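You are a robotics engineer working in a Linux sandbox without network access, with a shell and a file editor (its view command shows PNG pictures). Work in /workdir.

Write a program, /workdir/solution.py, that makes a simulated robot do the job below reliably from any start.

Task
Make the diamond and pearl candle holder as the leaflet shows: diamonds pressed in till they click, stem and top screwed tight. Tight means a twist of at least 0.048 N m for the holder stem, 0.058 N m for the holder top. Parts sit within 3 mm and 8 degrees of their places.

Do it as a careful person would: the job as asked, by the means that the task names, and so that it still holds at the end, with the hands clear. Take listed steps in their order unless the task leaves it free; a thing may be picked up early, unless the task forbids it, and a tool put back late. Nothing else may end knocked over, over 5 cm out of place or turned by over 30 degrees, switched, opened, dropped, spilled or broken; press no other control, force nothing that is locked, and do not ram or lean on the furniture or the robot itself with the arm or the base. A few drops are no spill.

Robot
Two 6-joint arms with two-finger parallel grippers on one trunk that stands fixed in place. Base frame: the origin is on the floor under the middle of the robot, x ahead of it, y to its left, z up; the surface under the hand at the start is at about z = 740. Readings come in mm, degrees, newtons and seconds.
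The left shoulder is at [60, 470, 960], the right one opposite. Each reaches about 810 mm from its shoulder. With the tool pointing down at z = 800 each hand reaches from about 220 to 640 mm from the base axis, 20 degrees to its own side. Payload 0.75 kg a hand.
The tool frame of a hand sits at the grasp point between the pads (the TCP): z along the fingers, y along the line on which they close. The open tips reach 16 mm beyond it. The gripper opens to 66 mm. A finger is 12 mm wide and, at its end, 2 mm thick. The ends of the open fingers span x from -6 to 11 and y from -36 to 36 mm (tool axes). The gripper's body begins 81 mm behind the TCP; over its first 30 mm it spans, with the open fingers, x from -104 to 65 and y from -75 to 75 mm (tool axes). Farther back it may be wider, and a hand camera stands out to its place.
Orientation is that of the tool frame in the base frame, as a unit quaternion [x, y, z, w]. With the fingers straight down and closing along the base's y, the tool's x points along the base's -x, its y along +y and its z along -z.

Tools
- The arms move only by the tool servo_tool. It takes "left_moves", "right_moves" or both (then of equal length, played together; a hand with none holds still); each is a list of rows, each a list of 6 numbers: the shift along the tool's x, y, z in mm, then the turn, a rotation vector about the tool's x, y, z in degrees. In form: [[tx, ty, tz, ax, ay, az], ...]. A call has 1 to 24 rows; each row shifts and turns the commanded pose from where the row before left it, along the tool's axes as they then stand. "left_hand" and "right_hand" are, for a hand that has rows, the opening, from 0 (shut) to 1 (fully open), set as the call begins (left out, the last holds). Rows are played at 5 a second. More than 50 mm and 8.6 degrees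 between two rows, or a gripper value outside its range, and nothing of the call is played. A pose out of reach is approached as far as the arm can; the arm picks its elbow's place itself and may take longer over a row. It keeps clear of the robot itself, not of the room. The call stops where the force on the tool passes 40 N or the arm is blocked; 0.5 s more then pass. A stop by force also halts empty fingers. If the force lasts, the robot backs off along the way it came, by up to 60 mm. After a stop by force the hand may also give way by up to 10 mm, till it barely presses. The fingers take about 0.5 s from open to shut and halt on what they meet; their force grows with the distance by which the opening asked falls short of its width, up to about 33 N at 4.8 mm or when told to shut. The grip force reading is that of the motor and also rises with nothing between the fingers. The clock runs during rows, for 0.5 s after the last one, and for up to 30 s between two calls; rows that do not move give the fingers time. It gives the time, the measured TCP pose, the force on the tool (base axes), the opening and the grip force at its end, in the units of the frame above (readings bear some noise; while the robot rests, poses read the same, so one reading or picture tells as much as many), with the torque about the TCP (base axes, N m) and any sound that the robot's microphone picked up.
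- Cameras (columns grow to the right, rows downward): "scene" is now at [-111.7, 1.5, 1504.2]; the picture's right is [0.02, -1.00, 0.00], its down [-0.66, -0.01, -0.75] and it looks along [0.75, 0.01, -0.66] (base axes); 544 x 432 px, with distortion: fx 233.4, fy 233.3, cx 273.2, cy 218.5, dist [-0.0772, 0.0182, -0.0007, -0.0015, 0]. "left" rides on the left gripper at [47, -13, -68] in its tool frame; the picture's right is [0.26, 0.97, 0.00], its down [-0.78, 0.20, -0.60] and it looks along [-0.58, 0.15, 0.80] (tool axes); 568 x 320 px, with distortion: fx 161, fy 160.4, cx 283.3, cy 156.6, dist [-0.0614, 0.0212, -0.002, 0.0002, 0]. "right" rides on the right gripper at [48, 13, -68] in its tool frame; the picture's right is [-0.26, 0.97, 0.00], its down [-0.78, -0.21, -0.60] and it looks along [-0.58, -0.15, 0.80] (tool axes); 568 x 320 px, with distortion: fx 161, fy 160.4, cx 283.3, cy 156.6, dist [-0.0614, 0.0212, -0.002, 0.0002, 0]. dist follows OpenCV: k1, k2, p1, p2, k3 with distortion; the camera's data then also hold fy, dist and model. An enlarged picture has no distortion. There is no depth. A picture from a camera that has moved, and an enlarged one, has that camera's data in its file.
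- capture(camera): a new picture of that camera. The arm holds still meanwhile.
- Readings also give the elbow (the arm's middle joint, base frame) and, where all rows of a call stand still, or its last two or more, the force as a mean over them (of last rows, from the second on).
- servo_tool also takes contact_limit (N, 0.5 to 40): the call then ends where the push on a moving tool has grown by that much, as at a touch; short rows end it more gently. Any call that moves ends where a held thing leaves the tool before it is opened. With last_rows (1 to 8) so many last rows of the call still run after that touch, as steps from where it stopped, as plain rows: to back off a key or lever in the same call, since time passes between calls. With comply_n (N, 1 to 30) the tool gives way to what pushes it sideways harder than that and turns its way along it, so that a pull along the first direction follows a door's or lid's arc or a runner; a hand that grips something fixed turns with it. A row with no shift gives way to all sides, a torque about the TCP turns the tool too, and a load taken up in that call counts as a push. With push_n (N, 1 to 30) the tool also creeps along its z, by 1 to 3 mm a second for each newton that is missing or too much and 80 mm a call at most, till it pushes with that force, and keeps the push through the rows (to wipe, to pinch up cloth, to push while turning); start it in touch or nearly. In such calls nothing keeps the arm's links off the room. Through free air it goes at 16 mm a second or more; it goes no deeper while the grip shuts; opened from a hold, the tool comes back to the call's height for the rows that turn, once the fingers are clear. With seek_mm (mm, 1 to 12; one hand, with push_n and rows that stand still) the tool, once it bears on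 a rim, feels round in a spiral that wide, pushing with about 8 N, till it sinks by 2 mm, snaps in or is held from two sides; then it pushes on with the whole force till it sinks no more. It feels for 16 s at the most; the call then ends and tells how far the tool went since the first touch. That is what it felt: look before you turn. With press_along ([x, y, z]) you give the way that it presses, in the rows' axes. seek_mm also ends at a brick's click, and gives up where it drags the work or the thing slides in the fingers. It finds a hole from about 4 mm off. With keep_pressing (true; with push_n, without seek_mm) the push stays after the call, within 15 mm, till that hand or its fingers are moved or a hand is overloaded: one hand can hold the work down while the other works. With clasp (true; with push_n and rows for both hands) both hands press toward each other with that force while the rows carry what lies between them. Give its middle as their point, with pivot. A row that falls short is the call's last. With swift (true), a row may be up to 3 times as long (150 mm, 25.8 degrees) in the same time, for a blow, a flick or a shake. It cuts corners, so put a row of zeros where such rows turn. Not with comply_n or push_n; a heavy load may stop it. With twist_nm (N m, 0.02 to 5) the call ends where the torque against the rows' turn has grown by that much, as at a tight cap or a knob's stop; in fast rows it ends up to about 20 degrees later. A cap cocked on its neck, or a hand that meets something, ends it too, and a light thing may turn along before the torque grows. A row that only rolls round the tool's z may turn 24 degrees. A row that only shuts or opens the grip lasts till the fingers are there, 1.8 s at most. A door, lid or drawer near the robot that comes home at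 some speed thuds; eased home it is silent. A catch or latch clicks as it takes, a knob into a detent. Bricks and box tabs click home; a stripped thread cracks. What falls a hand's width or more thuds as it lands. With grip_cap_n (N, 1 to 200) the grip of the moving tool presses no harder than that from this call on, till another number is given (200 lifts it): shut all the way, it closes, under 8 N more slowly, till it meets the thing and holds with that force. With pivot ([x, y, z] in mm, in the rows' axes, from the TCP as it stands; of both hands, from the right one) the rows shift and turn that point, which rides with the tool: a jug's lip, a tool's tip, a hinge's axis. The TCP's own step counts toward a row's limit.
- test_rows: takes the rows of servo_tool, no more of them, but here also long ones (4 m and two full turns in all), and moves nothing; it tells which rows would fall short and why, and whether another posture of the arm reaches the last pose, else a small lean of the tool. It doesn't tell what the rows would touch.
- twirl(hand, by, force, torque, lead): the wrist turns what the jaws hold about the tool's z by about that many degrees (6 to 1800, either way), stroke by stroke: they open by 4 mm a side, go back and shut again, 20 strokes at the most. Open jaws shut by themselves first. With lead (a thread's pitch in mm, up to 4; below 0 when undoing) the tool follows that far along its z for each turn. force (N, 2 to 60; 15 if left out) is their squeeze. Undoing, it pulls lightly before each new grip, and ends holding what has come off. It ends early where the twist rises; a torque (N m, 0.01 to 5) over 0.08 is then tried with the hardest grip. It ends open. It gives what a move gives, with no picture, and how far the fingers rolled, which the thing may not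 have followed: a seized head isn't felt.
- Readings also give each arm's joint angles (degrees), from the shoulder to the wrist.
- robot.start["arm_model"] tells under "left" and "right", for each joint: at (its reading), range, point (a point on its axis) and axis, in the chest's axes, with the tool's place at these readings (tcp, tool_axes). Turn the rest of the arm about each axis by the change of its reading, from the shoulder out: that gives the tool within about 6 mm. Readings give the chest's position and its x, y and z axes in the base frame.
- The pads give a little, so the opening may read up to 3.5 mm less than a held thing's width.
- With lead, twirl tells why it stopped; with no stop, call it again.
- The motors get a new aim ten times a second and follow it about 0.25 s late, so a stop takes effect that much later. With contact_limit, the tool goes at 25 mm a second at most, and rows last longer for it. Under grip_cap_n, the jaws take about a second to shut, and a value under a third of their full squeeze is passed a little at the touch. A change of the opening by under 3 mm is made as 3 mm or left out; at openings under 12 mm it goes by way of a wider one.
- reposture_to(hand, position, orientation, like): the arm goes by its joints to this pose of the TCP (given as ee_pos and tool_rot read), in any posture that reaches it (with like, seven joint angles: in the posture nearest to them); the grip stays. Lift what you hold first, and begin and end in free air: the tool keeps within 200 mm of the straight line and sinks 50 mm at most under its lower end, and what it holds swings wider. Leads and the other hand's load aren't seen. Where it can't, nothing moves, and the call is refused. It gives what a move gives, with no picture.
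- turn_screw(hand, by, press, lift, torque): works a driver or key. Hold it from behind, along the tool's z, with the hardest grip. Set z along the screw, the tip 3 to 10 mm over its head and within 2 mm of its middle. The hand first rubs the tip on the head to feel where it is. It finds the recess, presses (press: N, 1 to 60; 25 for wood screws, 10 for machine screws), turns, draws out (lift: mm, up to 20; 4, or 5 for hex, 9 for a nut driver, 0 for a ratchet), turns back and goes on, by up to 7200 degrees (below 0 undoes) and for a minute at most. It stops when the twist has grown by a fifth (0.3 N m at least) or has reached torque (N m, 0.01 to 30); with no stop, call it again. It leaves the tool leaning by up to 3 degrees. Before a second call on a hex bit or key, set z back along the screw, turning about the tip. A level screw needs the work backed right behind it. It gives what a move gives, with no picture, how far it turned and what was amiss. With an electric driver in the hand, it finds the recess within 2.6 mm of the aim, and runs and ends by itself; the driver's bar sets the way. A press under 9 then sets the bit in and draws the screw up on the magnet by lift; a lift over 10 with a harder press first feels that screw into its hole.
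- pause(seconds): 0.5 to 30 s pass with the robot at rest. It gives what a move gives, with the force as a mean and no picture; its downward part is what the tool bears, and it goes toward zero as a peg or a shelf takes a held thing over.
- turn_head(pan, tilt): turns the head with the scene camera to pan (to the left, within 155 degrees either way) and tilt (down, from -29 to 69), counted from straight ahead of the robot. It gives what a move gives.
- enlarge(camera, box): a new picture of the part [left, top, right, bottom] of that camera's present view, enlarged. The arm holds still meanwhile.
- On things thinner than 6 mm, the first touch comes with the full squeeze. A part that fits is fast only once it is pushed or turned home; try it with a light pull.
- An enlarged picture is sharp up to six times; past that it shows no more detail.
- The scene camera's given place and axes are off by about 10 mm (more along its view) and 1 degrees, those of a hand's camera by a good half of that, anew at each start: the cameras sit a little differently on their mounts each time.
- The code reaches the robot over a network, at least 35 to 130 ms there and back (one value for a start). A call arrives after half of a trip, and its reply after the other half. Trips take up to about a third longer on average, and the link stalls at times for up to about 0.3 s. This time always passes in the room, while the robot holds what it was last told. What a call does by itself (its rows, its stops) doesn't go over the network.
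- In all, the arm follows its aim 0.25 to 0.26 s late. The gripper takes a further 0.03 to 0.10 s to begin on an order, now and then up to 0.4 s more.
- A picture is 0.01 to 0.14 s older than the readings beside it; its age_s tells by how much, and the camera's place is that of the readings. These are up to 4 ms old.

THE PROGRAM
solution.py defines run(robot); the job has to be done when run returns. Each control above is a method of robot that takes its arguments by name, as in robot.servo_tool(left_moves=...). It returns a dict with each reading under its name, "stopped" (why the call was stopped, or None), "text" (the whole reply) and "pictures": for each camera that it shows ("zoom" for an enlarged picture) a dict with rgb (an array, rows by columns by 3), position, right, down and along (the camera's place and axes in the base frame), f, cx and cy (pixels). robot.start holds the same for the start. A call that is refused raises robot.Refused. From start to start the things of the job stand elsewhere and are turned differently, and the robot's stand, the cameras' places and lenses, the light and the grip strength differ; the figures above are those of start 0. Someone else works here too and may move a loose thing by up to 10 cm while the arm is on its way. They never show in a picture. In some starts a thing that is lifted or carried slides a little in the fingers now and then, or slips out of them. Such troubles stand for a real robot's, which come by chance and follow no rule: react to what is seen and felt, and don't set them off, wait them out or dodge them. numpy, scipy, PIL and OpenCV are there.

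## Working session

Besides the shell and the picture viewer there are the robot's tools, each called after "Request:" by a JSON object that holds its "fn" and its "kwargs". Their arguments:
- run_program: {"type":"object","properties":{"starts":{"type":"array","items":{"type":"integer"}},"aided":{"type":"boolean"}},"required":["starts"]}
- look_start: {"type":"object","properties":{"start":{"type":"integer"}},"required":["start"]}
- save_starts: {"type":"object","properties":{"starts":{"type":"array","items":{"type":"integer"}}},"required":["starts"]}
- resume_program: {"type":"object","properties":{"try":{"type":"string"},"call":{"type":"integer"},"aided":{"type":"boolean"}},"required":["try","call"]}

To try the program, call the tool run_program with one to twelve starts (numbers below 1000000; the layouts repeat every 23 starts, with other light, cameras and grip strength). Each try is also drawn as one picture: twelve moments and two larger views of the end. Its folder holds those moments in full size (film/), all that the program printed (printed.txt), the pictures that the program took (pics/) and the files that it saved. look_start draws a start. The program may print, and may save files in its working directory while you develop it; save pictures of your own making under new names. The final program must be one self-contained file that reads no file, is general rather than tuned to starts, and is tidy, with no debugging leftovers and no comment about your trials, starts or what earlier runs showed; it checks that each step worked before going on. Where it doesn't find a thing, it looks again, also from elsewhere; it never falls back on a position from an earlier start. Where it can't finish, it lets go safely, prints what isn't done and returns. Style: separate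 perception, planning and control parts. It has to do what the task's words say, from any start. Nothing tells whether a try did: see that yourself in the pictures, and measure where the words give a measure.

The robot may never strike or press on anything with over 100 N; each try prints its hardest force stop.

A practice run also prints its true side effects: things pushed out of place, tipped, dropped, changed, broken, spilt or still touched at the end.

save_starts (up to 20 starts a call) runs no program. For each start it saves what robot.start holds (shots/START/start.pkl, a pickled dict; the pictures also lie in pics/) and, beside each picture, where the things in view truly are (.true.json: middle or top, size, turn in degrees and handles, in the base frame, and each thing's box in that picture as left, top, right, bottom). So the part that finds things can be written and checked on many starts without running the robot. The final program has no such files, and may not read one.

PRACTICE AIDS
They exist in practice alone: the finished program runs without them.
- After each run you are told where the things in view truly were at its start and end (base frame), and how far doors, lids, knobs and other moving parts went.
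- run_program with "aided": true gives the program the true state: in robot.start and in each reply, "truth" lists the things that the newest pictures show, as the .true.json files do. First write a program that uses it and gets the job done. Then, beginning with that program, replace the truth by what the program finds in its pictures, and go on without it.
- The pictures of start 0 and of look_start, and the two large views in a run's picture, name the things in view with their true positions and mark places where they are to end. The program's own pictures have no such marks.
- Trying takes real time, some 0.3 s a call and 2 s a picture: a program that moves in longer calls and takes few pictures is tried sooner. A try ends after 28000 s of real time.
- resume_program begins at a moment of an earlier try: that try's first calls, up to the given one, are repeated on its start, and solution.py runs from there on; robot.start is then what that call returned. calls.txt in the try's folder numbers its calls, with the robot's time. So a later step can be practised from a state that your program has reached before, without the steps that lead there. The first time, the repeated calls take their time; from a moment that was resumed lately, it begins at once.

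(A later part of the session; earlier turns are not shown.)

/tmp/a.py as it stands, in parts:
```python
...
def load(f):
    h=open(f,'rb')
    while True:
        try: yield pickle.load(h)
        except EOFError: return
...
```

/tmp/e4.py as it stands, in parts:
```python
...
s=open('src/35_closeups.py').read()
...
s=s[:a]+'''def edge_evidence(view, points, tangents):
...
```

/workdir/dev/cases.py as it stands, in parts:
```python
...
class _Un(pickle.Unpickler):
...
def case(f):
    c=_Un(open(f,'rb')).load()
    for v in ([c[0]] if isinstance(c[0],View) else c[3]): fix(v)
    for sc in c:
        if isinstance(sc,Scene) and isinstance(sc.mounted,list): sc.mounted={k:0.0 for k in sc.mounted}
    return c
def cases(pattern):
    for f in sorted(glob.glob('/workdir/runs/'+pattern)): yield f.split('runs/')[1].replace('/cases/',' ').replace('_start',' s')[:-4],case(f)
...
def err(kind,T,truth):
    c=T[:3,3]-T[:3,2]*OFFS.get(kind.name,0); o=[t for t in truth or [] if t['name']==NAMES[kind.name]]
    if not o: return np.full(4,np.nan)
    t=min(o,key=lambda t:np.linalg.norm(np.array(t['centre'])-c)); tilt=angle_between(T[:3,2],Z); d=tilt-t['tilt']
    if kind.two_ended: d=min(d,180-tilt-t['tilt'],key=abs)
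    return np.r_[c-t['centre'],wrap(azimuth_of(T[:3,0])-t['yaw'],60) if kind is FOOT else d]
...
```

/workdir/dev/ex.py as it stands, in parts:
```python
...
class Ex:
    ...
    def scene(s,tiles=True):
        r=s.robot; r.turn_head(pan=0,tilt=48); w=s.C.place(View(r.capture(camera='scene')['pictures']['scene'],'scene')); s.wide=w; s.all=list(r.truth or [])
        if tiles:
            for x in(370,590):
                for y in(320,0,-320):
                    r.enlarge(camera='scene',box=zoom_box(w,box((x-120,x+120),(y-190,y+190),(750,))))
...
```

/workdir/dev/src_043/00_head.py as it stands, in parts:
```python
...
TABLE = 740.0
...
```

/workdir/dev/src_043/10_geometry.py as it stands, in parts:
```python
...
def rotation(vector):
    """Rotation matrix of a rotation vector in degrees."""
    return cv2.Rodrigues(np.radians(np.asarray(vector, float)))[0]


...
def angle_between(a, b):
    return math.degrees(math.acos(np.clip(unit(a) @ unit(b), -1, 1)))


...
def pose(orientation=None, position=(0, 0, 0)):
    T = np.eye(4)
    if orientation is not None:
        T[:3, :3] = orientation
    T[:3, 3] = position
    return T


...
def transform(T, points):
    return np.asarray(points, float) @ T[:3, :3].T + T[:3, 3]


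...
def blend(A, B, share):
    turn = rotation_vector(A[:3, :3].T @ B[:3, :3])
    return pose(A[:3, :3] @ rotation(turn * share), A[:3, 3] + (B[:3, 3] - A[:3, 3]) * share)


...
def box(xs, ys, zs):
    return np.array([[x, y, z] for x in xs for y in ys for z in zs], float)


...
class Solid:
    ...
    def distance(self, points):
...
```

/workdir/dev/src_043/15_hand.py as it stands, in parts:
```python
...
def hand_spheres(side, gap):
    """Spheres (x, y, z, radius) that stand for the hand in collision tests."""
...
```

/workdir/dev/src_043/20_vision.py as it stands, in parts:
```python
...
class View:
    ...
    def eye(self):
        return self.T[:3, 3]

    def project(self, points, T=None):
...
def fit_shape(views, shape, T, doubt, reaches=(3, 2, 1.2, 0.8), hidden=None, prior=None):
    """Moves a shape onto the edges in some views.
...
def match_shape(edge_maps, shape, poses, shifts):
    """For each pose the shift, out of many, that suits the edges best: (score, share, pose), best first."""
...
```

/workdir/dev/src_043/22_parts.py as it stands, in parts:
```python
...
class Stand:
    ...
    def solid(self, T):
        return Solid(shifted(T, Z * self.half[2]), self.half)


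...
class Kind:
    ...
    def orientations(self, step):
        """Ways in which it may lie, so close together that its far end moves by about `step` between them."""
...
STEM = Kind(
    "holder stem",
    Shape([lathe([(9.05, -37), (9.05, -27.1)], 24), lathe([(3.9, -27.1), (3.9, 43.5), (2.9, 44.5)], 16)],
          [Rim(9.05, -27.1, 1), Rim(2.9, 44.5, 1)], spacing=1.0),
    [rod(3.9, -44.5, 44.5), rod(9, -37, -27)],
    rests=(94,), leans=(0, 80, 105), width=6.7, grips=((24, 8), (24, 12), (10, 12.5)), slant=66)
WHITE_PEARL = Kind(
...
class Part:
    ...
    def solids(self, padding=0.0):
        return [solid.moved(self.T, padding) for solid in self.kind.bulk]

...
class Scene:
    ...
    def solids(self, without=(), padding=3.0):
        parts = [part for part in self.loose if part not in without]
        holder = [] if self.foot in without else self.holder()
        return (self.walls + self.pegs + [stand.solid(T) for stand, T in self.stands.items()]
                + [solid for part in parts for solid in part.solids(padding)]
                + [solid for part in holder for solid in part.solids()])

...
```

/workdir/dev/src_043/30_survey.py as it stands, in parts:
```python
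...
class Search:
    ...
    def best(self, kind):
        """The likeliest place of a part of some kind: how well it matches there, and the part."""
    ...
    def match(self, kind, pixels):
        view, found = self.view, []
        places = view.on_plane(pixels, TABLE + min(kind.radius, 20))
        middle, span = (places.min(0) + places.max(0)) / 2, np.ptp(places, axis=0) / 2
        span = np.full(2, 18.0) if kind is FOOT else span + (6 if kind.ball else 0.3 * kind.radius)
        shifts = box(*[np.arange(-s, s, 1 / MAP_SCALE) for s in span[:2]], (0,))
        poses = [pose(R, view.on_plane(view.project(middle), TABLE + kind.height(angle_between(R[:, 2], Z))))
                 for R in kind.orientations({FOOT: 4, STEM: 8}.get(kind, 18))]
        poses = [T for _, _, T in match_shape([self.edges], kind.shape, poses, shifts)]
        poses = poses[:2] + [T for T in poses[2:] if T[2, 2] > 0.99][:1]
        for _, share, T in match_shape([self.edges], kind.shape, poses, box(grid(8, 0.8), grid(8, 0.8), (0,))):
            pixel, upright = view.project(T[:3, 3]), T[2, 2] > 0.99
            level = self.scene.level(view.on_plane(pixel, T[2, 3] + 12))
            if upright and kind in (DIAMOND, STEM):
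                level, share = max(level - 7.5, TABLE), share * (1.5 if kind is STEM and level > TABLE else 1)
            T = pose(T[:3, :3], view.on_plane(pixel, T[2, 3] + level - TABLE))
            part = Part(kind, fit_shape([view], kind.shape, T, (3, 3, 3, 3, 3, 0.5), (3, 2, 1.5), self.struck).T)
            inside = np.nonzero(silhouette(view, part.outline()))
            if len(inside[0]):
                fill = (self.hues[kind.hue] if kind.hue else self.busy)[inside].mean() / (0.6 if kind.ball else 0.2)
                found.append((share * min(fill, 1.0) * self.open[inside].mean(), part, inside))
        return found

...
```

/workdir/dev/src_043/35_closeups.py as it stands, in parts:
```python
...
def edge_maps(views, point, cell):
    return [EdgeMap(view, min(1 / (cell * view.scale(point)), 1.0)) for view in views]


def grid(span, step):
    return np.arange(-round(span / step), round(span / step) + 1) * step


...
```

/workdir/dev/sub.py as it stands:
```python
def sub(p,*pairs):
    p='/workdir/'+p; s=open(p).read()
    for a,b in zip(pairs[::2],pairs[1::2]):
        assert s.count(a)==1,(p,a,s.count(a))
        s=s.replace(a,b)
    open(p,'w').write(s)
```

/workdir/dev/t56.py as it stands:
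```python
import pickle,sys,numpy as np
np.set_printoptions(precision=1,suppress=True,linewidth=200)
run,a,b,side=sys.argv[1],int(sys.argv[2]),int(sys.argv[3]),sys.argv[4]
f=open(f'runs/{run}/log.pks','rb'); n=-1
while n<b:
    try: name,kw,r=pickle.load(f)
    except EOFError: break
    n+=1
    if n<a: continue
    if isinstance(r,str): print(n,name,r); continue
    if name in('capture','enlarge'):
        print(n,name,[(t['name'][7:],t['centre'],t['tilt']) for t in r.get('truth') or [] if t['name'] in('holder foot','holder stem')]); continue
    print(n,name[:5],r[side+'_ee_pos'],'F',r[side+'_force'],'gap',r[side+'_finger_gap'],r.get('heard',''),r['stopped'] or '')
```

```bash
cd /workdir; sed -n 1,270p src/45_grasps.py; python3 dev/t56.py 047_start49 291 303 left | cut -c1-170; cat dev/cases.py
```

```text
# ======================================================================================
# Planning: how to take a part, and how to put it down or in
# ======================================================================================

SITE = np.array([335.0, 0.0, TABLE])  # where both hands can work on the holder from straight above
HOVER = 14.0  # how far over the holder a part waits while the holder is measured
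STRADDLE = 13.0  # an opening with which the fingers' ends sit on either side of a diamond's crown
STROKE = 310.0  # degrees that the wrist turns a screwed part at a time


def stroke_cost(arm, T, back, gap, solids):
    """What speaks against a tool pose that is reached in a straight line from `back`."""
    q, before = (posture(arm.kinematics, end, BARELY) for end in (T, shifted(T, back)))
    if q is None or before is None or np.abs(q - before).max() > 45:
        return math.inf
    spheres = hand_spheres(arm.side, round(gap))
    room = math.inf
    for share in (0, 0.15, 0.4, 1):
        room = min(room, clearance(spheres, shifted(T, back * share), solids))
        if room < -0.5:
            return math.inf
    margin = arm.kinematics.margin(q)
    excess = [arm.kinematics.stretch(T) - 545, 32 - q[4], 60 - 4 * q[4], 20 - margin, 60 - 12 * margin]
    return 6 * max(3 - room, 0) ** 2 + 0.4 * np.maximum(excess, 0).sum() + 0.03 * effort(q, arm.read_joints)


def carrying_poses(held, position, tilt):
    """Tool poses, all round, that have a held part at some place with its axis tilted by that much."""
    axis = heading(0, tilt)
    R = turn_onto(held.axis, axis)
    if tilt > 0:
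        R = max((rotation(axis * roll) @ R for roll in range(0, 360, 3)), key=lambda R: -R[2, 2])
    turned = [rotation(Z * azimuth) @ R for azimuth in range(0, 360, 10)]
    return [pose(R, position - R @ held.position) for R in turned]


def release_gap(kind, gap=0.0):
    return min(max(kind.width + (8 if kind.ball else 11), gap + 6), OPENING)


def mountable(held, spare=4.0):
    """Whether a part lies in the fingers so that it can be mounted as it is."""
    return angle_between(held.axis, -Z) <= held.kind.slant + spare and abs(held.axis[1]) < 0.3


def plan_mount(arm, held, seats, scene):
    """The cost, and the seat and tool pose, of the best way to bring a held part to one of some seats."""
    options = []
    for seat in seats:
        nearness = 0.15 * (700 - np.linalg.norm(scene.place(seat) - arm.kinematics.shoulder))
        options += [(nearness, (seat, T)) for T in carrying_poses(held, scene.place(seat) + Z * seat.proud, 0)]
    solids, gap = scene.solids(), release_gap(held.kind)
    return cheapest(options, lambda way: stroke_cost(arm, way[1], Z * (way[0].entry + HOVER), gap, solids))


def upright_over(tool, held, position):
    """The nearest tool pose that has a held part upright at some place."""
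    R = turn_onto(tool[:3, :3] @ held.axis, Z) @ tool[:3, :3]
    return pose(R, position - R @ held.position)


def plan_showing(arm, T, scene):
    """A posture, like the tool pose T and near it, in which the camera sees the held part against bare table."""
    held, solids = arm.held, scene.solids()
    sight = unit(T[:3, :3] @ (held.position - arm.calibration.mount(arm.side)[:3, 3]))
    upward = turn_onto(sight, heading(azimuth_of(sight), max(angle_between(sight, Z), 135)))
    R, sight = upward @ T[:3, :3], upward @ sight
    spots = box(range(240, 600, 20), arm.sign * np.arange(-140, 520, 20), (TABLE + 5,))
    lack = np.maximum(1.8 * held.kind.radius + 25 - scene.room(spots), 0)
    spheres, options = arm.spheres(arm.gap), []
    for height in held.kind.radius + np.array([30, 65, 110]):
        for place, cost in zip(spots + sight * height / sight[2] - R @ held.position, 8 * lack + 0.5 * height):
            options.append((cost + 0.3 * np.linalg.norm(place - T[:3, 3]), pose(R, place)))

    def extra(shown):
        free = posture(arm.kinematics, shown, 3.0) is not None and clearance(spheres, shown, solids) > 15
        return 0.0 if free else math.inf

    shown = cheapest(options, extra)[1]
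    return None if shown is None else posture(arm.kinematics, shown, 3.0)


def plan_sighting(arm, T, scene, avoid):
    """A short straight shift from the tool pose T, unlike those in `avoid`, that brings the foot into full view."""
    marks = transform(scene.foot.T, np.vstack([circle(50, 6, 24), circle(RING, 18, 12)]))
    spheres, solids = arm.spheres(arm.gap), scene.solids()
    room = min(clearance(spheres, T, solids), 8) - 1

    def extra(shift):
        view = arm.outlook(shifted(T, shift))
        screens = arm.held.moved(view.hand).solids() if arm.held else []
        seen = view.contains(view.project(marks)) & ~view.covered(marks) & ~blocked(view.eye, marks, screens)
        free = not shift.any() or posture(arm.kinematics, view.hand, BARELY) is not None and all(
            clearance(spheres, shifted(T, shift * share), solids) > room for share in (0.15, 0.3, 0.6, 1))
        return 400 * max(0.55 - seen.mean(), 0) if free else math.inf

    shifts = [shift for shift in box(grid(80, 20), grid(80, 20), (0, 30, 60))
              if all(math.dist(shift, other) > 35 for other in avoid)]
    return cheapest([(0.6 * np.linalg.norm(shift), shift) for shift in shifts], extra)[1]


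def plan_press(arm, point, solids):
    """The cost and tool pose of the best way to set the nearly shut fingers' ends about a point."""
    options = [(tilt, pose(R, point - R @ FINGERTIPS)) for tilt in (0, 10) for R in tool_orientations((tilt,), 20)]
    return cheapest(options, lambda T: stroke_cost(arm, shifted(T, Z * 4), Z * 18, STRADDLE, solids), 10)


def wound_back(arm, position, local):
    """The upright tool pose, its wrist wound back for a stroke, that has a point of the tool at some place."""
    q = arm.kinematics.solve(pose(DOWNWARD, position - DOWNWARD @ local))
    R = DOWNWARD @ rotation(Z * (0 if q is None else -STROKE / 2 - q[5] * arm.kinematics.signs[5]))
    return pose(R, position - R @ local)


def between_diamonds(arm, scene, seat):
    """The tool pose that holds the stem's collar with each finger's back to a diamond, where there is most room."""
    local, place = THREADS[STEM].tightening, scene.place(seat)
    R = wound_back(arm, place, local)[:3, :3]
    R = R @ rotation(Z * ((azimuth_of(R[:, 1]) - azimuth_of(scene.foot.T[:3, 0])) % 60))
    return pose(R, place - R @ local)


def free_spots(arm, scene, without=()):
    """Some free places on the table at which a hand can lean every way."""
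    spots = box(range(300, 490, 30), arm.sign * np.arange(110, 530, 30), (TABLE + 10,))
    room = scene.room(spots, without)
    reach = np.linalg.norm((spots - arm.kinematics.shoulder)[:, :2], axis=1)
    crowded = np.maximum(170 - np.linalg.norm(spots - scene.foot.position, axis=1), 0)
    cost = 3 * np.maximum(75 - room, 0) + np.abs(reach - 410) + crowded + 1000 * (room < 40)
    return [spots[k] * [1, 1, 0] + Z * TABLE for k in np.argsort(cost)[:3]]


def plan_set_down(arm, held, rest, spots, solids):
    """The cost and tool pose of the best way to leave a held part on the table in one of its rests."""
    kind, options = held.kind, []
    for miss in (0, 8, -8, 16) if kind.ball else (0, 6):
        tilt = abs(rest + miss)
        for rank, spot in enumerate(spots):
            poses = carrying_poses(held, spot + Z * (kind.height(tilt) + 0.8), tilt)
            lean = angle_between(poses[0][:3, 2], -Z)
            if clearance(hand_spheres(arm.side, round(release_gap(kind))), poses[0], []) > 0.5:
                options += [(1.5 * abs(miss) + 6 * rank + max(lean - 30, 0), T) for T in poses]

    def extra(T):
        cost = stroke_cost(arm, T, Z * 35, release_gap(kind), solids)
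        if rest and cost < math.inf:
            part = held.moved(T)
            across = unit(np.cross(Z, part.axis))
            z = rotation(across * 40) @ -Z
            again = pose(np.c_[np.cross(-across, z), -across, z], part.position - 10 * z)
            cost += min(stroke_cost(arm, again, Z * 35, kind.width + 10, solids), 60)
        return cost

    return cheapest(options, extra, 20)


def plan_rest(arm, held, spots, solids):
    """The cost and tool pose of the set-down that leaves a held part nearest to upright."""
    for rank, rest in enumerate(held.kind.rests):
        cost, T = plan_set_down(arm, held, rest, spots, solids)
        if T is not None:
            return 150 * (rank + 1) + cost / 2, T
    return math.inf, None


def plan_release(arm, spots, solids):
    """A tool pose in which the held part, however it lies in the fingers, is as near the table as it gets."""
    gap, options = release_gap(arm.held.kind, arm.gap), []
    spheres = np.vstack([hand_spheres(arm.side, round(gap)) + [0, 0, 0, 1], arm.held.spheres()])
    for R in tool_orientations((0, 15, 30), 30):
        height = TABLE + 0.8 - clearance(spheres, pose(R, Z * TABLE), [])
        for rank, spot in enumerate(spots):
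            T = pose(R, (*(spot - R @ arm.held.position)[:2], height))
            options.append((6 * rank + 5 * (arm.held.moved(T).lowest() - TABLE), T))
    return cheapest(options, lambda T: stroke_cost(arm, T, Z * 35, gap, solids), 20)[1]


def upright_in_hand(held):
    """The same part, with its axis turned toward the wrist if either end will do."""
    flip = held.kind.two_ended and held.axis[2] > 0
    return Part(held.kind, held.T @ pose(rotation(X * 180))) if flip else held


@dataclass
class Grasp:
    tool: np.ndarray
    back: np.ndarray  # from there to where the approach begins
    held: Part  # in the tool's frame
    gap: float


def leaning(y, pitches):
    """Pairs of a pitch and a tool orientation that closes along y, pitched about y from the most upright one."""
    down = unit(y * y[2] - Z)
    for pitch in pitches:
        for z in [rotation(y * way * pitch) @ down for way in (1, -1)] if pitch else [down]:
            yield pitch, np.c_[np.cross(y, z), y, z]


def grasp_options(part):
    """Pairs of a cost and a grasp: the fingers close square to the axis, or on a ball in any direction."""
    kind = part.kind
    level = unit(np.cross(Z, part.axis) + 1e-9 * X)
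    closings = [(0, rotation(part.axis * turn) @ level) for turn in range(0, 360, 10)]
    if kind.ball:
        closings += [(40, y) for y in map(heading, range(0, 360, 15)) if abs(y @ part.axis) > 0.25]
    top = part.outline()[:, 2].max()
    for oblique, y in closings:
        for pitch, R in leaning(y, (0, 8, 15, 20, 25, 30, 35, 39, 42, 45, 48, 51) if abs(y[2]) < 0.45 else ()):
            for rank, (height, depth) in enumerate(kind.grips):
                T = pose(R, transform(part.T, Z * height) - R @ [PAD_MIDDLE, 0, depth])
                back = unit(Z - y * y[2]) * max(top - T[2, 3] + TIP + 10, 30)
                cost = oblique + 40 * abs(y[2]) + 0.1 * pitch + 0.7 * max(pitch - 30, 0) + 5 * rank
                held = upright_in_hand(part.moved(inverse(T)))
                for narrow, margin in enumerate((14, 8)):
                    yield cost + 8 * narrow, Grasp(T, back, held, min(kind.width + margin, OPENING))


def plan_grasp(arm, part, scene):
    """The cost of the best grasp, counting what has to follow it, and that grasp."""
    kind, others, own = part.kind, scene.solids([part]), part.solids()
    spots, known = free_spots(arm, scene, [part])[:1], {}

    def sequel(held):
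        cost = plan_mount(arm, held, scene.free_seats(kind)[:2], scene)[0] if mountable(held, 0) else math.inf
        return cost / 4 if cost < math.inf else plan_rest(arm, held, spots, others)[0]

    def least(held):
        """What follows costs at least this. A diamond's peg is in sight where it points toward the camera."""
        slant = angle_between(held.axis, -Z)
        if slant <= kind.slant:
            return 0.0, 0.6 * angle_between(held.axis, -heading(0, 20) if kind is DIAMOND else -Z)
        return 150.0 * (1 + sum(slant > rest + 66 for rest in kind.rests)), 0.0

    def extra(grasp):
        cost = stroke_cost(arm, grasp.tool, grasp.back, grasp.gap, others + own)
        if cost == math.inf or clearance(hand_spheres(arm.side, round(kind.width + 2)), grasp.tool, own) < -1.5:
            return math.inf
        key = tuple(np.rint(np.r_[grasp.held.axis * 25, grasp.held.position]))
        if key not in known:
            known[key] = sequel(grasp.held)
        return cost + max(known[key] - least(grasp.held)[0], 0) + 80 * scene.misses_like(grasp.tool)

    return cheapest([(cost + sum(least(grasp.held)), grasp) for cost, grasp in grasp_options(part)], extra, 15)


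def plan_any_grasp(arm, part, scene):
    """The cost of the roomiest grasp on a part that is hemmed in or far off, and that grasp."""
    kind, solids, options = part.kind, scene.solids([part], padding=0.0), []
    outward, outline = azimuth_of(part.position - arm.kinematics.shoulder), part.outline() - part.position
    grips = {(height * (not kind.ball), depth) for height, _ in kind.grips for depth in (9, 12.5)}
    leans = [turn_onto(Z, heading(outward + turn, 180 - tilt))
             for tilt in range(0, 60, 4) for turn in (range(-70, 71, 10) if tilt else (0,))]
    for R in [lean @ rotation(Z * spin) for lean in leans for spin in range(0, 360, 15)]:
        across, oblique = outline @ R[:, 1], abs(part.axis @ R[:, 1]) * (not kind.ball)
        gap = np.ptp(across) + 6
        for height, depth in grips if gap <= OPENING and oblique < 0.25 else ():
            middle = [PAD_MIDDLE, height * part.axis @ R[:, 1] - (across.max() + across.min()) / 2, depth]
            T = pose(R, transform(part.T, Z * height) - R @ middle)
            if posture(arm.kinematics, T, BARELY) is not None:
                room = clearance(hand_spheres(arm.side, round(gap)), T, solids)
                cost = 20 * max(4 - room, 0) + 4 * (gap - kind.width) + depth + 80 * scene.misses_like(T)
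                held, backs = upright_in_hand(part.moved(inverse(T))), np.array([Z, -R[:, 2]]) * (kind.radius + 20)
                options += [(cost, Grasp(T, back, held, gap)) for back in backs if room > -0.5]
    return cheapest(options, lambda grasp: stroke_cost(arm, grasp.tool, grasp.back, grasp.gap, solids), 15)


def settled(held):
    """How a part lies once the fingers have shut on it: between them, and square to them."""
    pads = np.array([PAD_MIDDLE, 0, 9])
291 enlarge [('foot', [342.0, -1.0, 749.0], 0), ('stem', [575.0, 220.0, 793.0], 0)]
292 servo [616.9, 163.9, 796.2] F [-14.5, 10.3, 1.2] gap 26.9  
293 enlarge [('foot', [342.0, -1.0, 749.0], 0), ('stem', [575.0, 220.0, 793.0], 0)]
294 servo [616.6, 164.4, 767.0] F [-6.1, 4.0, 4.2] gap 26.9  
295 servo [619.9, 163.3, 762.6] F [-13.2, 10.2, 5.1] gap 26.9  
296 servo [619.3, 163.6, 764.0] F [7.9, -4.9, -5.6] gap 26.9  
297 servo [619.5, 163.8, 763.4] F [2.7, -2.3, 5.1] gap 26.9  
298 servo [617.1, 163.6, 795.2] F [1.6, 0.4, -6.0] gap 26.9  
299 repos [617.7, 163.7, 796.0] F [-1.8, 1.1, -0.8] gap 26.9  
300 servo [329.7, 463.4, 997.8] F [7.2, -0.4, 0.4] gap 26.9  
301 servo [292.2, 471.3, 990.8] F [6.9, -0.4, 0.5] gap 26.9  
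302 servo [292.1, 471.3, 990.8] F [-1.9, 0.2, -0.4] gap 66.0  
303 capture [('foot', [342.0, -1.0, 749.0], 0), ('stem', [582.0, 221.0, 793.0], 9)]
exec(open('/workdir/dev/lib.py').read())
import __main__
def _singletons():
    d={('g',k):v for k,v in globals().items() if isinstance(v,(type,Kind,Stand))}
    d.update({('seat',i):s for i,s in enumerate(SEATS)}); d['robot']=None; return d
class _Un(pickle.Unpickler):
    def persistent_load(s,k): return _singletons().get(k)
    def find_class(s,m,n): return globals()[n] if n in globals() and not m.startswith(('numpy','builtins','copyreg')) else super().find_class(m,n)
def fix(v):
    if isinstance(v.rgb,tuple): v.rgb=cv2.imdecode(np.frombuffer(v.rgb[1],np.uint8),1)
    return v
def case(f):
    c=_Un(open(f,'rb')).load()
    for v in ([c[0]] if isinstance(c[0],View) else c[3]): fix(v)
    for sc in c:
        if isinstance(sc,Scene) and isinstance(sc.mounted,list): sc.mounted={k:0.0 for k in sc.mounted}
    return c
def cases(pattern):
    for f in sorted(glob.glob('/workdir/runs/'+pattern)): yield f.split('runs/')[1].replace('/cases/',' ').replace('_start',' s')[:-4],case(f)
NAMES={'holder foot':'holder foot','white pearl':'large white pearl','pink pearl':'large pink pearl','pearl band':'pearl band','candle':'votive candle','diamond':'large diamond','holder stem':'holder stem','holder top':'holder top'}
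OFFS={'holder foot':-9,'diamond':3.6,'candle':-7.6}
def err(kind,T,truth):
    c=T[:3,3]-T[:3,2]*OFFS.get(kind.name,0); o=[t for t in truth or [] if t['name']==NAMES[kind.name]]
    if not o: return np.full(4,np.nan)
    t=min(o,key=lambda t:np.linalg.norm(np.array(t['centre'])-c)); tilt=angle_between(T[:3,2],Z); d=tilt-t['tilt']
    if kind.two_ended: d=min(d,180-tilt-t['tilt'],key=abs)
    return np.r_[c-t['centre'],wrap(azimuth_of(T[:3,0])-t['yaw'],60) if kind is FOOT else d]
def crop(v,c,r,items=(),size=260):
    p=v.project(np.array(c,float)); k=v.scale(np.array(c,float))*r*2/size
    M=np.array([[k,0,p[0]-k*size/2],[0,k,p[1]-k*size/2]]); im=cv2.warpAffine(v.rgb[...,::-1],M,(size,size),flags=cv2.INTER_CUBIC|cv2.WARP_INVERSE_MAP)
    for px,col in items:
        for u in (px-M[:,2])/k: cv2.circle(im,tuple(np.rint(u*16).astype(int)),12,col,-1,cv2.LINE_AA,4)
    return im
```

```bash
cd /workdir; head -30 dev/lib.py; sed -n 205,264p src/22_parts.py; cat > dev/t62.py <<'E'
exec(open('/workdir/dev/cases.py').read())
import sys
np.set_printoptions(precision=1,suppress=True,linewidth=200)
run,step,a,b,side=sys.argv[1],sys.argv[2],int(sys.argv[3]),int(sys.argv[4]),sys.argv[5]
job,n0,_=_Un(open(f'/workdir/runs/{run}/step{step}.pkl','rb')).load()
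arm=[x for x in job.rig.arms if x.side==side][0]; scene=job.scene
stem=[p for p in scene.loose if p.kind is STEM][0]; print('stem',stem.position,stem.axis)
f=open(f'/workdir/runs/{run}/log.pks','rb'); n=-1; prev=None
while n<b:
    name,kw,r=pickle.load(f); n+=1
    if name in('capture','enlarge') or isinstance(r,str): continue
    job.link.reply=r; T=arm.pose
    if n>=a:
        sp=hand_spheres(side,round(arm.gap))
        def cl(T):
            c=transform(T,sp[:,:3]); d=np.min([s.distance(c) for s in stem.solids()],0)-sp[:,3]; k=d.argmin(); return '%.0f@%s'%(d[k],sp[k,:3].round().astype(int))
        out=[]
        if name=='servo_tool' and side+'_moves' in kw:
            rows=kw[side+'_moves']; M=[np.eye(4)]
            for row in rows: M.append(M[-1]@pose(rotation(row[3:]),row[:3]))
            for A,B in zip(M,M[1:]):
                for s in(.5,1): out.append(cl(prev@blend(A,B,s)))
        print(n,T[:3,3],'z',T[:3,2].round(2),'end',cl(T),'| path',' '.join(o for o in out if float(o.split('@')[0])<30)[:400])
    prev=T
E
grep "=== STEP" runs/047_start49/o.txt | head -8; python3 dev/t62.py 047_start49 06 280 328 left
```

```text
# offline access to the sources
import glob,json,pickle,sys,os,time
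exec(''.join(open(f).read() for f in sorted(glob.glob('/workdir/src/*.py'))),globals())
np.set_printoptions(precision=2,suppress=True,linewidth=200)
def trace(*a): pass
def picture(png):
    d=json.load(open(png[:-4]+'.json')); d['rgb']=cv2.imread(png)[...,::-1].copy(); return d
def old_views(run,h):
    L=pickle.load(open(f'/workdir/runs/{run}/log.pkl','rb')); out=[]; last={}
    fs=sorted(glob.glob(f'/workdir/runs/{run}/pics/*.png')); fs=[f for f in fs if '/000_' not in f]; i=0
    for n,kw,r,c in L:
        if 'left_ee_pos' in r: last=r
        if n in('capture','enlarge'):
            f=fs[i]; i+=1
            if kw['camera']==h: out.append(View(picture(f),h,np.array(last[h+'_ee_pos']),np.array(last[h+'_joint angles'])[Kinematics.JOINTS],last[h+'_finger_gap']))
    st=dict(L[0][2]); st['pictures']={k:picture(f'/workdir/runs/{run}/pics/000_{k}.png') for k in('left','right','scene')}
    return st,out
def draw(view,items,scale=1):
    im=cv2.resize(view.rgb[...,::-1],None,fx=scale,fy=scale,interpolation=cv2.INTER_CUBIC)
    for px,c in items:
        for u in px:
            if np.all(np.abs(u)<1e4): cv2.circle(im,tuple(np.rint(((u+.5)*scale-.5)*16).astype(int)),10,c,-1,cv2.LINE_AA,4)
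    return im
def sheet(ims,cols,out='/tmp/t.png',labels=None):
    h=max(i.shape[0] for i in ims); w=max(i.shape[1] for i in ims); S=np.zeros((h*-(-len(ims)//cols),w*cols,3),np.uint8)
    for k,i in enumerate(ims):
        y,x=k//cols*h,k%cols*w; S[y:y+i.shape[0],x:x+i.shape[1]]=i
        if labels: cv2.putText(S,str(labels[k]),(x+2,y+12),0,.42,(0,255,255),1,cv2.LINE_AA)
    cv2.imwrite(out,S)
def load_log(run):
class Scene:
    """What is known to be on the table."""

    stands: dict
    walls: list
    foot: Part = None
    displaced: bool = False  # the foot has been found in a new place, and it is not yet known which way round
    mounted: dict = field(default_factory=dict)  # for each seat that is taken, how far its part has yet to go down
    loose: list = field(default_factory=list)
    pegs: list = field(default_factory=list)
    dismissed: list = field(default_factory=list)  # parts that a closer look did not bear out
    misses: list = field(default_factory=list)  # tool poses of grasps that have failed

    def fittings(self):
        """The mounted parts, in the foot's frame."""
        return [Part(seat.kind, shifted(seat.T, Z * max(proud, 0))) for seat, proud in self.mounted.items()]

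    def holder(self):
        return [self.foot] + [part.moved(self.foot.T) for part in self.fittings()] if self.foot else []

    def solids(self, without=(), padding=3.0):
        parts = [part for part in self.loose if part not in without]
        holder = [] if self.foot in without else self.holder()
        return (self.walls + self.pegs + [stand.solid(T) for stand, T in self.stands.items()]
                + [solid for part in parts for solid in part.solids(padding)]
                + [solid for part in holder for solid in part.solids()])

    def level(self, point):
        """Height of the table or stand under a point."""
        tops = [TABLE + 2 * stand.half[2] for stand, T in self.stands.items()
                if np.all(np.abs(transform(inverse(T), point)[:2]) < stand.half[:2])]
        return max(tops, default=TABLE)

    def room(self, points, without=()):
        """How far some points are from the nearest thing."""
        return np.min([solid.distance(points) for solid in self.solids(without)], axis=0)

    def ruled_out(self, part):
        """Whether a part that seems to be there has been looked at, or reached for, in vain before."""
        phantoms = [other.position for other in self.dismissed if other.kind is part.kind]
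        return (any(math.dist(place, part.position) < 12 for place in phantoms)
                or sum(math.dist(T[:3, 3], part.position) < 30 for T in self.misses) > 2)

    def misses_like(self, T):
        steps = [difference(T, other) for other in self.misses]
        return sum(np.linalg.norm(step[:3]) < 25 and np.linalg.norm(step[3:]) < 15 for step in steps)

    def place(self, seat):
        return transform(self.foot.T, seat.position)

    def occupy(self, seat):
        self.mounted[seat] = seat.proud if seat.kind in THREADS else 0.0

    def taken_seats(self, kind):
        return [seat for seat in self.mounted if seat.kind is kind]

    def free_seats(self, kind):
        return [seat for seat in SEATS if seat.kind is kind and seat not in self.mounted]


[0] === STEP 1 diamond t 0 cpu 0 wall 0
[118] === STEP 2 diamond t 243 cpu 21 wall 198
[152] === STEP 3 diamond t 302 cpu 34 wall 268
[190] === STEP 4 diamond t 368 cpu 47 wall 347
[229] === STEP 5 diamond t 437 cpu 62 wall 427
[269] === STEP 6 diamond t 504 cpu 75 wall 508
[367] === STEP 7 holder stem t 707 cpu 126 wall 718
[540] === STEP 8 white pearl t 1054 cpu 159 wall 1110
stem [575.5 219.5 791.9] [-0. -0.  1.]
281 [598.4 200.3 792.8] z [ 0.4 -0.4 -0.9] end 25@[-12   0 -98] | path 27@[-12   0 -98] 27@[-12   0 -98] 27@[-12   0 -98]
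283 [604.9 162.4 935. ] z [ 0.5 -0.1 -0.9] end 91@[ 9 35 16] | path 24@[-15  37 -23] 23@[-17  38 -30] 24@[-15  37 -23]
284 [608.  154.2 811.4] z [ 0.5 -0.  -0.9] end 28@[ 25  39 -50] | path 24@[ 25  39 -50] 24@[ 25  39 -50] 24@[ 25  39 -50]
286 [598.8 193.9 936.1] z [ 0.4 -0.3 -0.9] end 79@[-1 35 16] | path 
287 [598.7 201.4 794. ] z [ 0.3 -0.4 -0.9] end 24@[-15  37 -23] | path 29@[-10  36 -10] 26@[-12  36 -16] 26@[-12  36 -16] 27@[-12  36 -16] 13@[ 12   0 -98] 13@[ 12   0 -98] 13@[ 12   0 -98]
289 [606.3 163.2 934.4] z [ 0.5 -0.1 -0.9] end 90@[ 9 35 16] | path 24@[-15  37 -23] 23@[-17  38 -30] 25@[-15  37 -23]
290 [609.5 154.5 811.1] z [ 0.5  0.  -0.9] end 29@[ 25  39 -50] | path 23@[ 25  39 -50] 23@[ 25  39 -50] 23@[ 25  39 -50]
292 [616.7 164.5 795.7] z [ 0.4  0.1 -0.9] end 21@[ -8 -42 -50] | path 28@[ 56 -15 -82] 26@[ 56 -15 -82] 24@[ 56 -15 -82] 23@[ 56 -15 -82] 21@[ 56 -15 -82] 20@[ 56 -15 -82] 20@[ 56 -15 -82] 20@[ 56 -15 -82] 20@[ 56 -15 -82] 21@[ 56 -15 -82] 22@[ 56 -15 -82] 24@[ 56 -15 -82] 25@[ 56 -15 -82] 27@[ 25 -42 -50] 24@[ 25 -42 -50] 22@[ 25 -42 -50] 20@[ 25 -42 -50] 19@[ 25 -42 -50] 18@[ 25 -42 -50] 18@[ 25 -42 -50] 19@[ 25 -42 -50] 20@[ 25 -42 -50] 21@[ 25 -42 -50] 23@[ 22 -
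294 [616.5 165.1 766.5] z [ 0.4  0.1 -0.9] end 9@[-12 -62 -98] | path 20@[ -8 -42 -50] 19@[ -9 -44 -60] 19@[ -9 -44 -60] 18@[-12 -62 -98] 15@[-12 -62 -98] 12@[-12 -62 -98] 10@[ 12 -62 -98] 6@[ 12 -62 -98] 6@[ 12 -62 -98] 6@[ 12 -62 -98]
295 [619.8 164.  762.1] z [ 0.4  0.1 -0.9] end 4@[-12 -62 -98] | path 8@[-12 -62 -98] 7@[-12 -62 -98] 6@[-12 -62 -98] 5@[ 12 -62 -98] 5@[ 12 -62 -98] 5@[ 12 -62 -98]
296 [619.2 164.3 763.6] z [ 0.4  0.1 -0.9] end 5@[-12 -62 -98] | path 13@[-12 -62 -98] 22@[-12 -62 -98] 22@[-12 -62 -98] 22@[-12 -62 -98]
297 [619.4 164.6 762.9] z [ 0.4  0.1 -0.9] end 5@[-12 -62 -98] | path -7@[ 12 -62 -98] -16@[ 12 -62 -98] -16@[ 12 -62 -98] -16@[ 12 -62 -98]
298 [616.9 164.2 794.7] z [ 0.4  0.1 -0.9] end 21@[ -8 -42 -50] | path 15@[-12 -62 -98] 24@[ -9 -44 -60] 24@[ -8 -42 -50] 25@[ -8 -42 -50] 25@[-25 -42 -50] 26@[-21 -39 -40] 27@[-21 -39 -40] 28@[-21 -39 -40] 29@[-21 -39 -40]
299 [617.6 164.3 795.5] z [ 0.4  0.1 -0.9] end 21@[ -8 -42 -50] | path 
300 [329.1 461.4 997.5] z [ 0.  0. -1.] end 356@[ -80    0 -114] | path 24@[-21 -39 -40] 27@[-15 -32 -23] 29@[-10 -27 -10]
301 [291.8 469.  990.5] z [-0. -0. -1.] end 384@[ -80    0 -114] | path 
302 [291.7 469.  990.5] z [-0. -0. -1.] end 374@[-15 -52 -23] | path 
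312 [291.8 469.1 990.6] z [-0. -0. -1.] end 374@[-15 -52 -23] | path 
313 [332.4  22.  828.4] z [-0.  -0.5 -0.9] end 189@[ -80    0 -114] | path 
315 [377.4  19.9 816.3] z [-0.5 -0.5 -0.7] end 133@[   0    0 -205] | path 
317 [599.  203.1 795.8] z [ 0.4 -0.3 -0.9] end 23@[-12  36 -16] | path 28@[-6 35  0] 24@[-10  36 -10] 23@[-12  36 -16] 23@[-12  36 -16] 24@[-12  36 -16] 24@[-12  36 -16] 24@[-12  36 -16]
319 [606.3 162.  935.8] z [ 0.5 -0.1 -0.9] end 92@[ 9 35 16] | path 22@[-15  37 -23] 21@[-15  37 -23] 23@[-12  36 -16]
320 [608.1 154.6 810.6] z [ 0.5 -0.  -0.9] end 27@[ 25  39 -50] | path 25@[ 25  39 -50] 25@[ 25  39 -50] 25@[ 25  39 -50]
322 [624.1 170.2 799. ] z [ 0.4 -0.2 -0.9] end 8@[ 56 -15 -82] | path 25@[ 25  40 -50] 23@[ 28  18 -60] 16@[ 56 -15 -82] 8@[ 56 -15 -82] 8@[ 56 -15 -82] 8@[ 56 -15 -82]
324 [621.2 168.1 767.2] z [ 0.3 -0.2 -0.9] end 7@[ 56 -15 -82] | path 7@[ 56 -15 -82] 7@[ 56 -15 -82] 7@[ 56 -15 -82] 7@[ 56 -15 -82] 7@[ 56 -15 -82] 7@[ 56 -15 -82] 8@[ 56 -15 -82] 8@[ 56 -15 -82] 8@[ 56 -15 -82] 6@[ 12  31 -98] 6@[ 12  31 -98] 6@[ 12  31 -98]
325 [623.7 165.7 763.5] z [ 0.4 -0.2 -0.9] end 6@[ 56 -15 -82] | path 7@[ 56 -15 -82] 6@[ 56 -15 -82] 6@[ 56 -15 -82] 5@[ 56 -15 -82] 5@[ 56 -15 -82] 5@[ 56 -15 -82]
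326 [624.6 165.3 763.6] z [ 0.4 -0.2 -0.9] end 5@[ 56 -15 -82] | path 6@[ 56 -15 -82] 6@[ 56 -15 -82] 6@[ 56 -15 -82] 6@[ 56 -15 -82] 6@[ 56 -15 -82] 6@[ 56 -15 -82] 6@[ 56 -15 -82] 6@[ 56 -15 -82] 6@[ 56 -15 -82] 6@[ 56 -15 -82]
327 [624.6 164.5 799.9] z [ 0.4 -0.2 -0.9] end 9@[ 56 -15 -82] | path 4@[ 56 -15 -82] 2@[ 56 -15 -82] 3@[ 56 -15 -82] 4@[ 56 -15 -82] 5@[ 56 -15 -82] 6@[ 56 -15 -82] 7@[ 56 -15 -82] 9@[ 56 -15 -82] 11@[ 56 -15 -82] 12@[ 56 -15 -82] 14@[ 56 -15 -82] 16@[ 56 -15 -82] 18@[ 56 -15 -82] 21@[ 56 -15 -82] 21@[ 56 -15 -82] 21@[ 56 -15 -82]
328 [535.1  35.6 806.8] z [ 0.3 -0.2 -0.9] end 112@[ 12  62 -98] | path 12@[ 56 -15 -82] 15@[ 56 -15 -82] 26@[ 56 -15 -82] 29@[ 28  40 -60]
```

```bash
cd /workdir; sed -n 20,58p src/22_parts.py; grep -n "def match_shape" -A42 src/20_vision.py; grep -n "^def best" -A6 src/20_vision.py; grep -n "class Fit" -A16 src/20_vision.py; ls runs/047_start49/cases | awk -F_ '$1>=370 && $1<=430'; nproc
```

```text
DIAMOND_STAND = Stand("diamond stand", (84.65, 79.65, 7.5))
PEARL_STAND = Stand("pearl stand", (99.6, 99.6, 6.0))
STANDS = (DIAMOND_STAND, PEARL_STAND)
STAND_HOLES = box((-55, -5, 5, 55), (-52, 0, 52), (15,))  # of the diamond stand, whichever way round it is


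@dataclass(eq=False)
class Kind:
    """A kind of part: a body of revolution whose z axis points up in the finished holder."""

    name: str
    shape: Shape
    bulk: list
    rests: tuple  # tilts of its axis in which it stays on a table
    leans: tuple  # other tilts in which it may be found
    width: float  # the opening that the fingers read when they hold it
    grips: tuple  # where to hold it, best first: a height on its axis and a depth along the tool's z
    slant: float  # how far the hand may lean to mount it
    squeeze: float = 200.0
    hue: str = ""
    two_ended: bool = False
    ball: bool = False

    @cached_property
    def spheres(self):
        return np.vstack([solid.spheres() for solid in self.bulk])

    @cached_property
    def radius(self):
        return float((np.linalg.norm(self.spheres[:, :3], axis=1) + self.spheres[:, 3]).max())

    def height(self, tilt):
        """Of its origin over the plane on which it lies with that tilt."""
        return float((self.spheres[:, 3] - self.spheres[:, :3] @ heading(0, tilt)).max())

    def orientations(self, step):
        """Ways in which it may lie, so close together that its far end moves by about `step` between them."""
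        if self is FOOT:
            return [rotation(Z * spin) for spin in np.arange(0, 60, math.degrees(step / RING))]
391:def match_shape(edge_maps, shape, poses, shifts):
392-    """For each pose the shift, out of many, that suits the edges best: (score, share, pose), best first."""
393-    found, moves = [], {}
394-    for T in poses:
395-        total, count = np.zeros(len(shifts), np.float32), 0
396-        for edges in edge_maps:
397-            view, key = edges.view, (edges, *T[:3, 3].round(-1))
398-            if key not in moves:
399-                moves[key] = view.project(T[:3, 3] + shifts) - view.project(T[:3, 3])
400-            contour = shape.contour(view, T)
401-            total += edges.scores(contour.where(slice(None, None, len(contour) // 120 + 1)), moves[key]) * len(contour)
402-            count += len(contour)
403-        found.append((float(total.max()), float(total.max()) / max(count, 1), shifted(T, shifts[total.argmax()])))
404-    return sorted(found, key=lambda match: -match[0])
405-
406-
288:def best(fits):
289-    return max(fits, key=lambda fit: fit.merit)
290-
291-
292-LOOSE = (5, 5, 5, 20, 20, 20)
293-
294-
276:class Fit:
277-    T: np.ndarray
278-    support: float  # share of the visible contour that lies on an edge
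279-    information: np.ndarray
280-    count: int
281-
282-    @property
283-    def merit(self):
284-        """Grows with each edge point that is explained and falls with each that is missing."""
285-        return (self.support - 0.3) * self.count
286-
287-
288-def best(fits):
289-    return max(fits, key=lambda fit: fit.merit)
290-
291-
292-LOOSE = (5, 5, 5, 20, 20, 20)
0378_map.pkl
0382_inspect.pkl
0386_inspect.pkl
0388_confirm.pkl
0407_map.pkl
0412_inspect.pkl
0416_inspect.pkl
0419_confirm.pkl
0425_held.pkl
2
```

```bash
cd /workdir; python3 - <<'E'
exec(open('dev/sub.py').read())
sub('src/22_parts.py','rests=(94,), leans=(0, 80, 105)','rests=(94,), leans=(0, 9, 80, 105)')
sub('src/30_survey.py','''poses[2:] if T[2, 2] > 0.99][:1]''','''poses[2:] if T[2, 2] > 0.98][:1]''','''view.project(T[:3, 3]), T[2, 2] > 0.99''','''view.project(T[:3, 3]), T[2, 2] > 0.98''')
E
cat > dev/t63.py <<'E'
# stem inspections: upright-forced against free fit
exec(open('/workdir/dev/cases.py').read())
import sys
np.set_printoptions(precision=1,suppress=True,linewidth=200)
def both(views,part,scene,span=21.0):
    kind, cell = part.kind, float(np.clip(part.kind.radius / 30, 0.55, 1.0))
    shifts = box(grid(span, cell * 1.3), grid(span, cell * 1.3), grid(18, 1.0))
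    places = part.position + shifts
    solids = [stand.solid(T) for stand, T in scene.stands.items()]
    room = np.min([places[:, 2] - TABLE] + [solid.distance(places) for solid in solids], axis=0)
    shifts = shifts[room >= min(min(map(kind.height, kind.rests)), 10, room.max()) - 4]
    poses = [pose(R, part.position) for R in kind.orientations(max(4.2, kind.radius / 7))]
    matches = [T for _, _, T in match_shape(edge_maps(views, part.position, cell), kind.shape, poses, shifts)]
    by_tilt = {round(T[2, 2], 2): T for T in reversed(matches)}
    reaches=np.array([3, 2, 1.3, 1]) * cell
    free=best(fit_shape(views, kind.shape, T, (10,10,10,3,3,3), reaches) for T in [*by_tilt.values(), *matches[1:3]])
    up=fit_shape(views, kind.shape, by_tilt[1.0], (.3,.3,10,3,3,3), reaches)
    return up,free,angle_between(matches[0][:3,2],Z)
for pat in sys.argv[1:]:
  for d in sorted(glob.glob('/workdir/runs/'+pat)):
    for n in [l[1:l.index(']')] for l in open(d+'/o.txt') if 'inspect holder stem' in l]:
        try: name,fit,part,views,scene,truth,held=case(f'{d}/cases/{int(n):04d}_inspect.pkl')
        except Exception as e: print(d,n,e); continue
        t=time.time(); up,free,m=both(views,part,scene)
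        print(d[-11:],n,'match %.0f'%m,'up %.2f %.0f'%(up.support,up.merit),err(STEM,up.T,truth),'free %.2f %.0f'%(free.support,free.merit),err(STEM,free.T,truth),'%.0fs'%(time.time()-t),flush=True)
E
python3 dev/t63.py '047_*' '043_*' '041_start[123]' '042_start4*'
```

```text
047_start49 382 match 9 up 0.50 122 [-4.2 -0.2  0.7 -6.8] free 0.75 277 [-0.5 -0.2  0.4 -0.3] 1s
047_start49 386 match 9 up 0.51 128 [-4.4  0.1  0.9 -6.9] free 0.78 295 [-0.6  0.   0.4 -0.3] 1s
047_start49 412 match 94 up 0.13 -102 [  18.2    0.3   -6.4 -105.6] free 0.41 60 [-2.  -3.2 -1.5 -3.9] 1s
047_start49 416 match 105 up 0.15 -89 [ -13.   -21.1   12.7 -105.8] free 0.74 195 [ 0.2 -0.   0.3  0.3] 1s
047_start49 435 match 94 up 0.10 -113 [-17.4   4.8  22.3 -94. ] free 0.61 161 [ 0.6 -1.5 -1.2  1.5] 1s
043_start51 364 match 0 up 0.85 337 [ 0.7  3.4 -0.7  0.1] free 0.85 337 [ 0.7  3.4 -0.7  0.1] 1s
043_start52 412 match 0 up 0.84 331 [-2.5 -1.9 -0.6  0.3] free 0.84 331 [-2.5 -1.9 -0.6  0.3] 1s
043_start53 412 match 0 up 0.85 340 [ 3.5 -2.4  0.7  0.2] free 0.85 339 [ 3.5 -2.4  0.7  0.2] 1s
043_start54 456 match 0 up 0.74 272 [-2.8  2.6  0.5  0.3] free 0.74 273 [-2.8  2.6  0.5  0.3] 1s
043_start57 349 match 0 up 0.81 312 [-0.1  3.1 -0.3  0.1] free 0.81 315 [-0.2  3.1 -0.3  0.1] 1s
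043_start58 386 match 0 up 0.83 324 [ 2.8 -1.6  0.4  0.2] free 0.83 325 [ 2.8 -1.6  0.4  0.2] 1s
043_start60 392 match 0 up 0.75 280 [-3.7  4.3 -0.5  0.3] free 0.76 282 [-3.7  4.3 -0.5  0.3] 1s
043_start62 396 match 0 up 0.85 341 [-3.1  1.8 -0.5  0.3] free 0.85 341 [-3.1  1.8 -0.4  0.4] 1s
043_start62 531 match 0 up 0.88 357 [-3.   1.2 -0.5  0.5] free 0.88 356 [-3.   1.2 -0.5  0.6] 1s
/041_start1 377 match 0 up 0.83 328 [ 6.   5.7 -0.2  0.3] free 0.83 328 [ 6.   5.7 -0.2  0.3] 1s
/041_start2 371 match 0 up 0.83 323 [ 2.  -3.6 -0.3  0.3] free 0.83 324 [ 2.  -3.6 -0.3  0.3] 1s
/041_start3 335 match 105 up 0.18 -73 [  -1.6   -3.1   26.9 -105.6] free 0.53 104 [ 4.3 -3.1 -1.4  1.2] 1s
/041_start3 339 match 105 up 0.24 -35 [  -3.9    1.6   14.2 -105. ] free 0.69 177 [ 0.1 -0.4  0.1  1.1] 1s
/041_start3 358 match 94 up 0.06 -118 [ 21.5 -13.6  18.6 -93.9] free 0.60 173 [-0.1  0.3 -2.3  1.9] 1s
/041_start3 362 match 94 up 0.07 -134 [-20.4   8.4  13.1 -94. ] free 0.50 101 [ 1.5 -2.   2.1  1.7] 1s
/041_start3 380 match 94 up 0.10 -118 [-19.  -16.1  11.1 -93.9] free 0.58 158 [-0.3  0.3 -1.1 -0.4] 1s
/041_start3 384 match 94 up 0.25 -28 [ 16.2  -4.5   5.3 -92.8] free 0.53 118 [ 0.1  0.1 -0.1 -1.8] 1s
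042_start40 427 match 0 up 0.81 315 [-1.3 -5.7  0.2  0.2] free 0.81 316 [-1.3 -5.7  0.2  0.2] 1s
042_start41 372 match 0 up 0.87 353 [-2.2 -0.7 -0.1  0.2] free 0.87 353 [-2.2 -0.7 -0.1  0.3] 1s
042_start42 409 match 0 up 0.81 314 [ 2.6 -2.3 -0.   0.1] free 0.81 314 [ 2.6 -2.3 -0.   0.1] 1s
```

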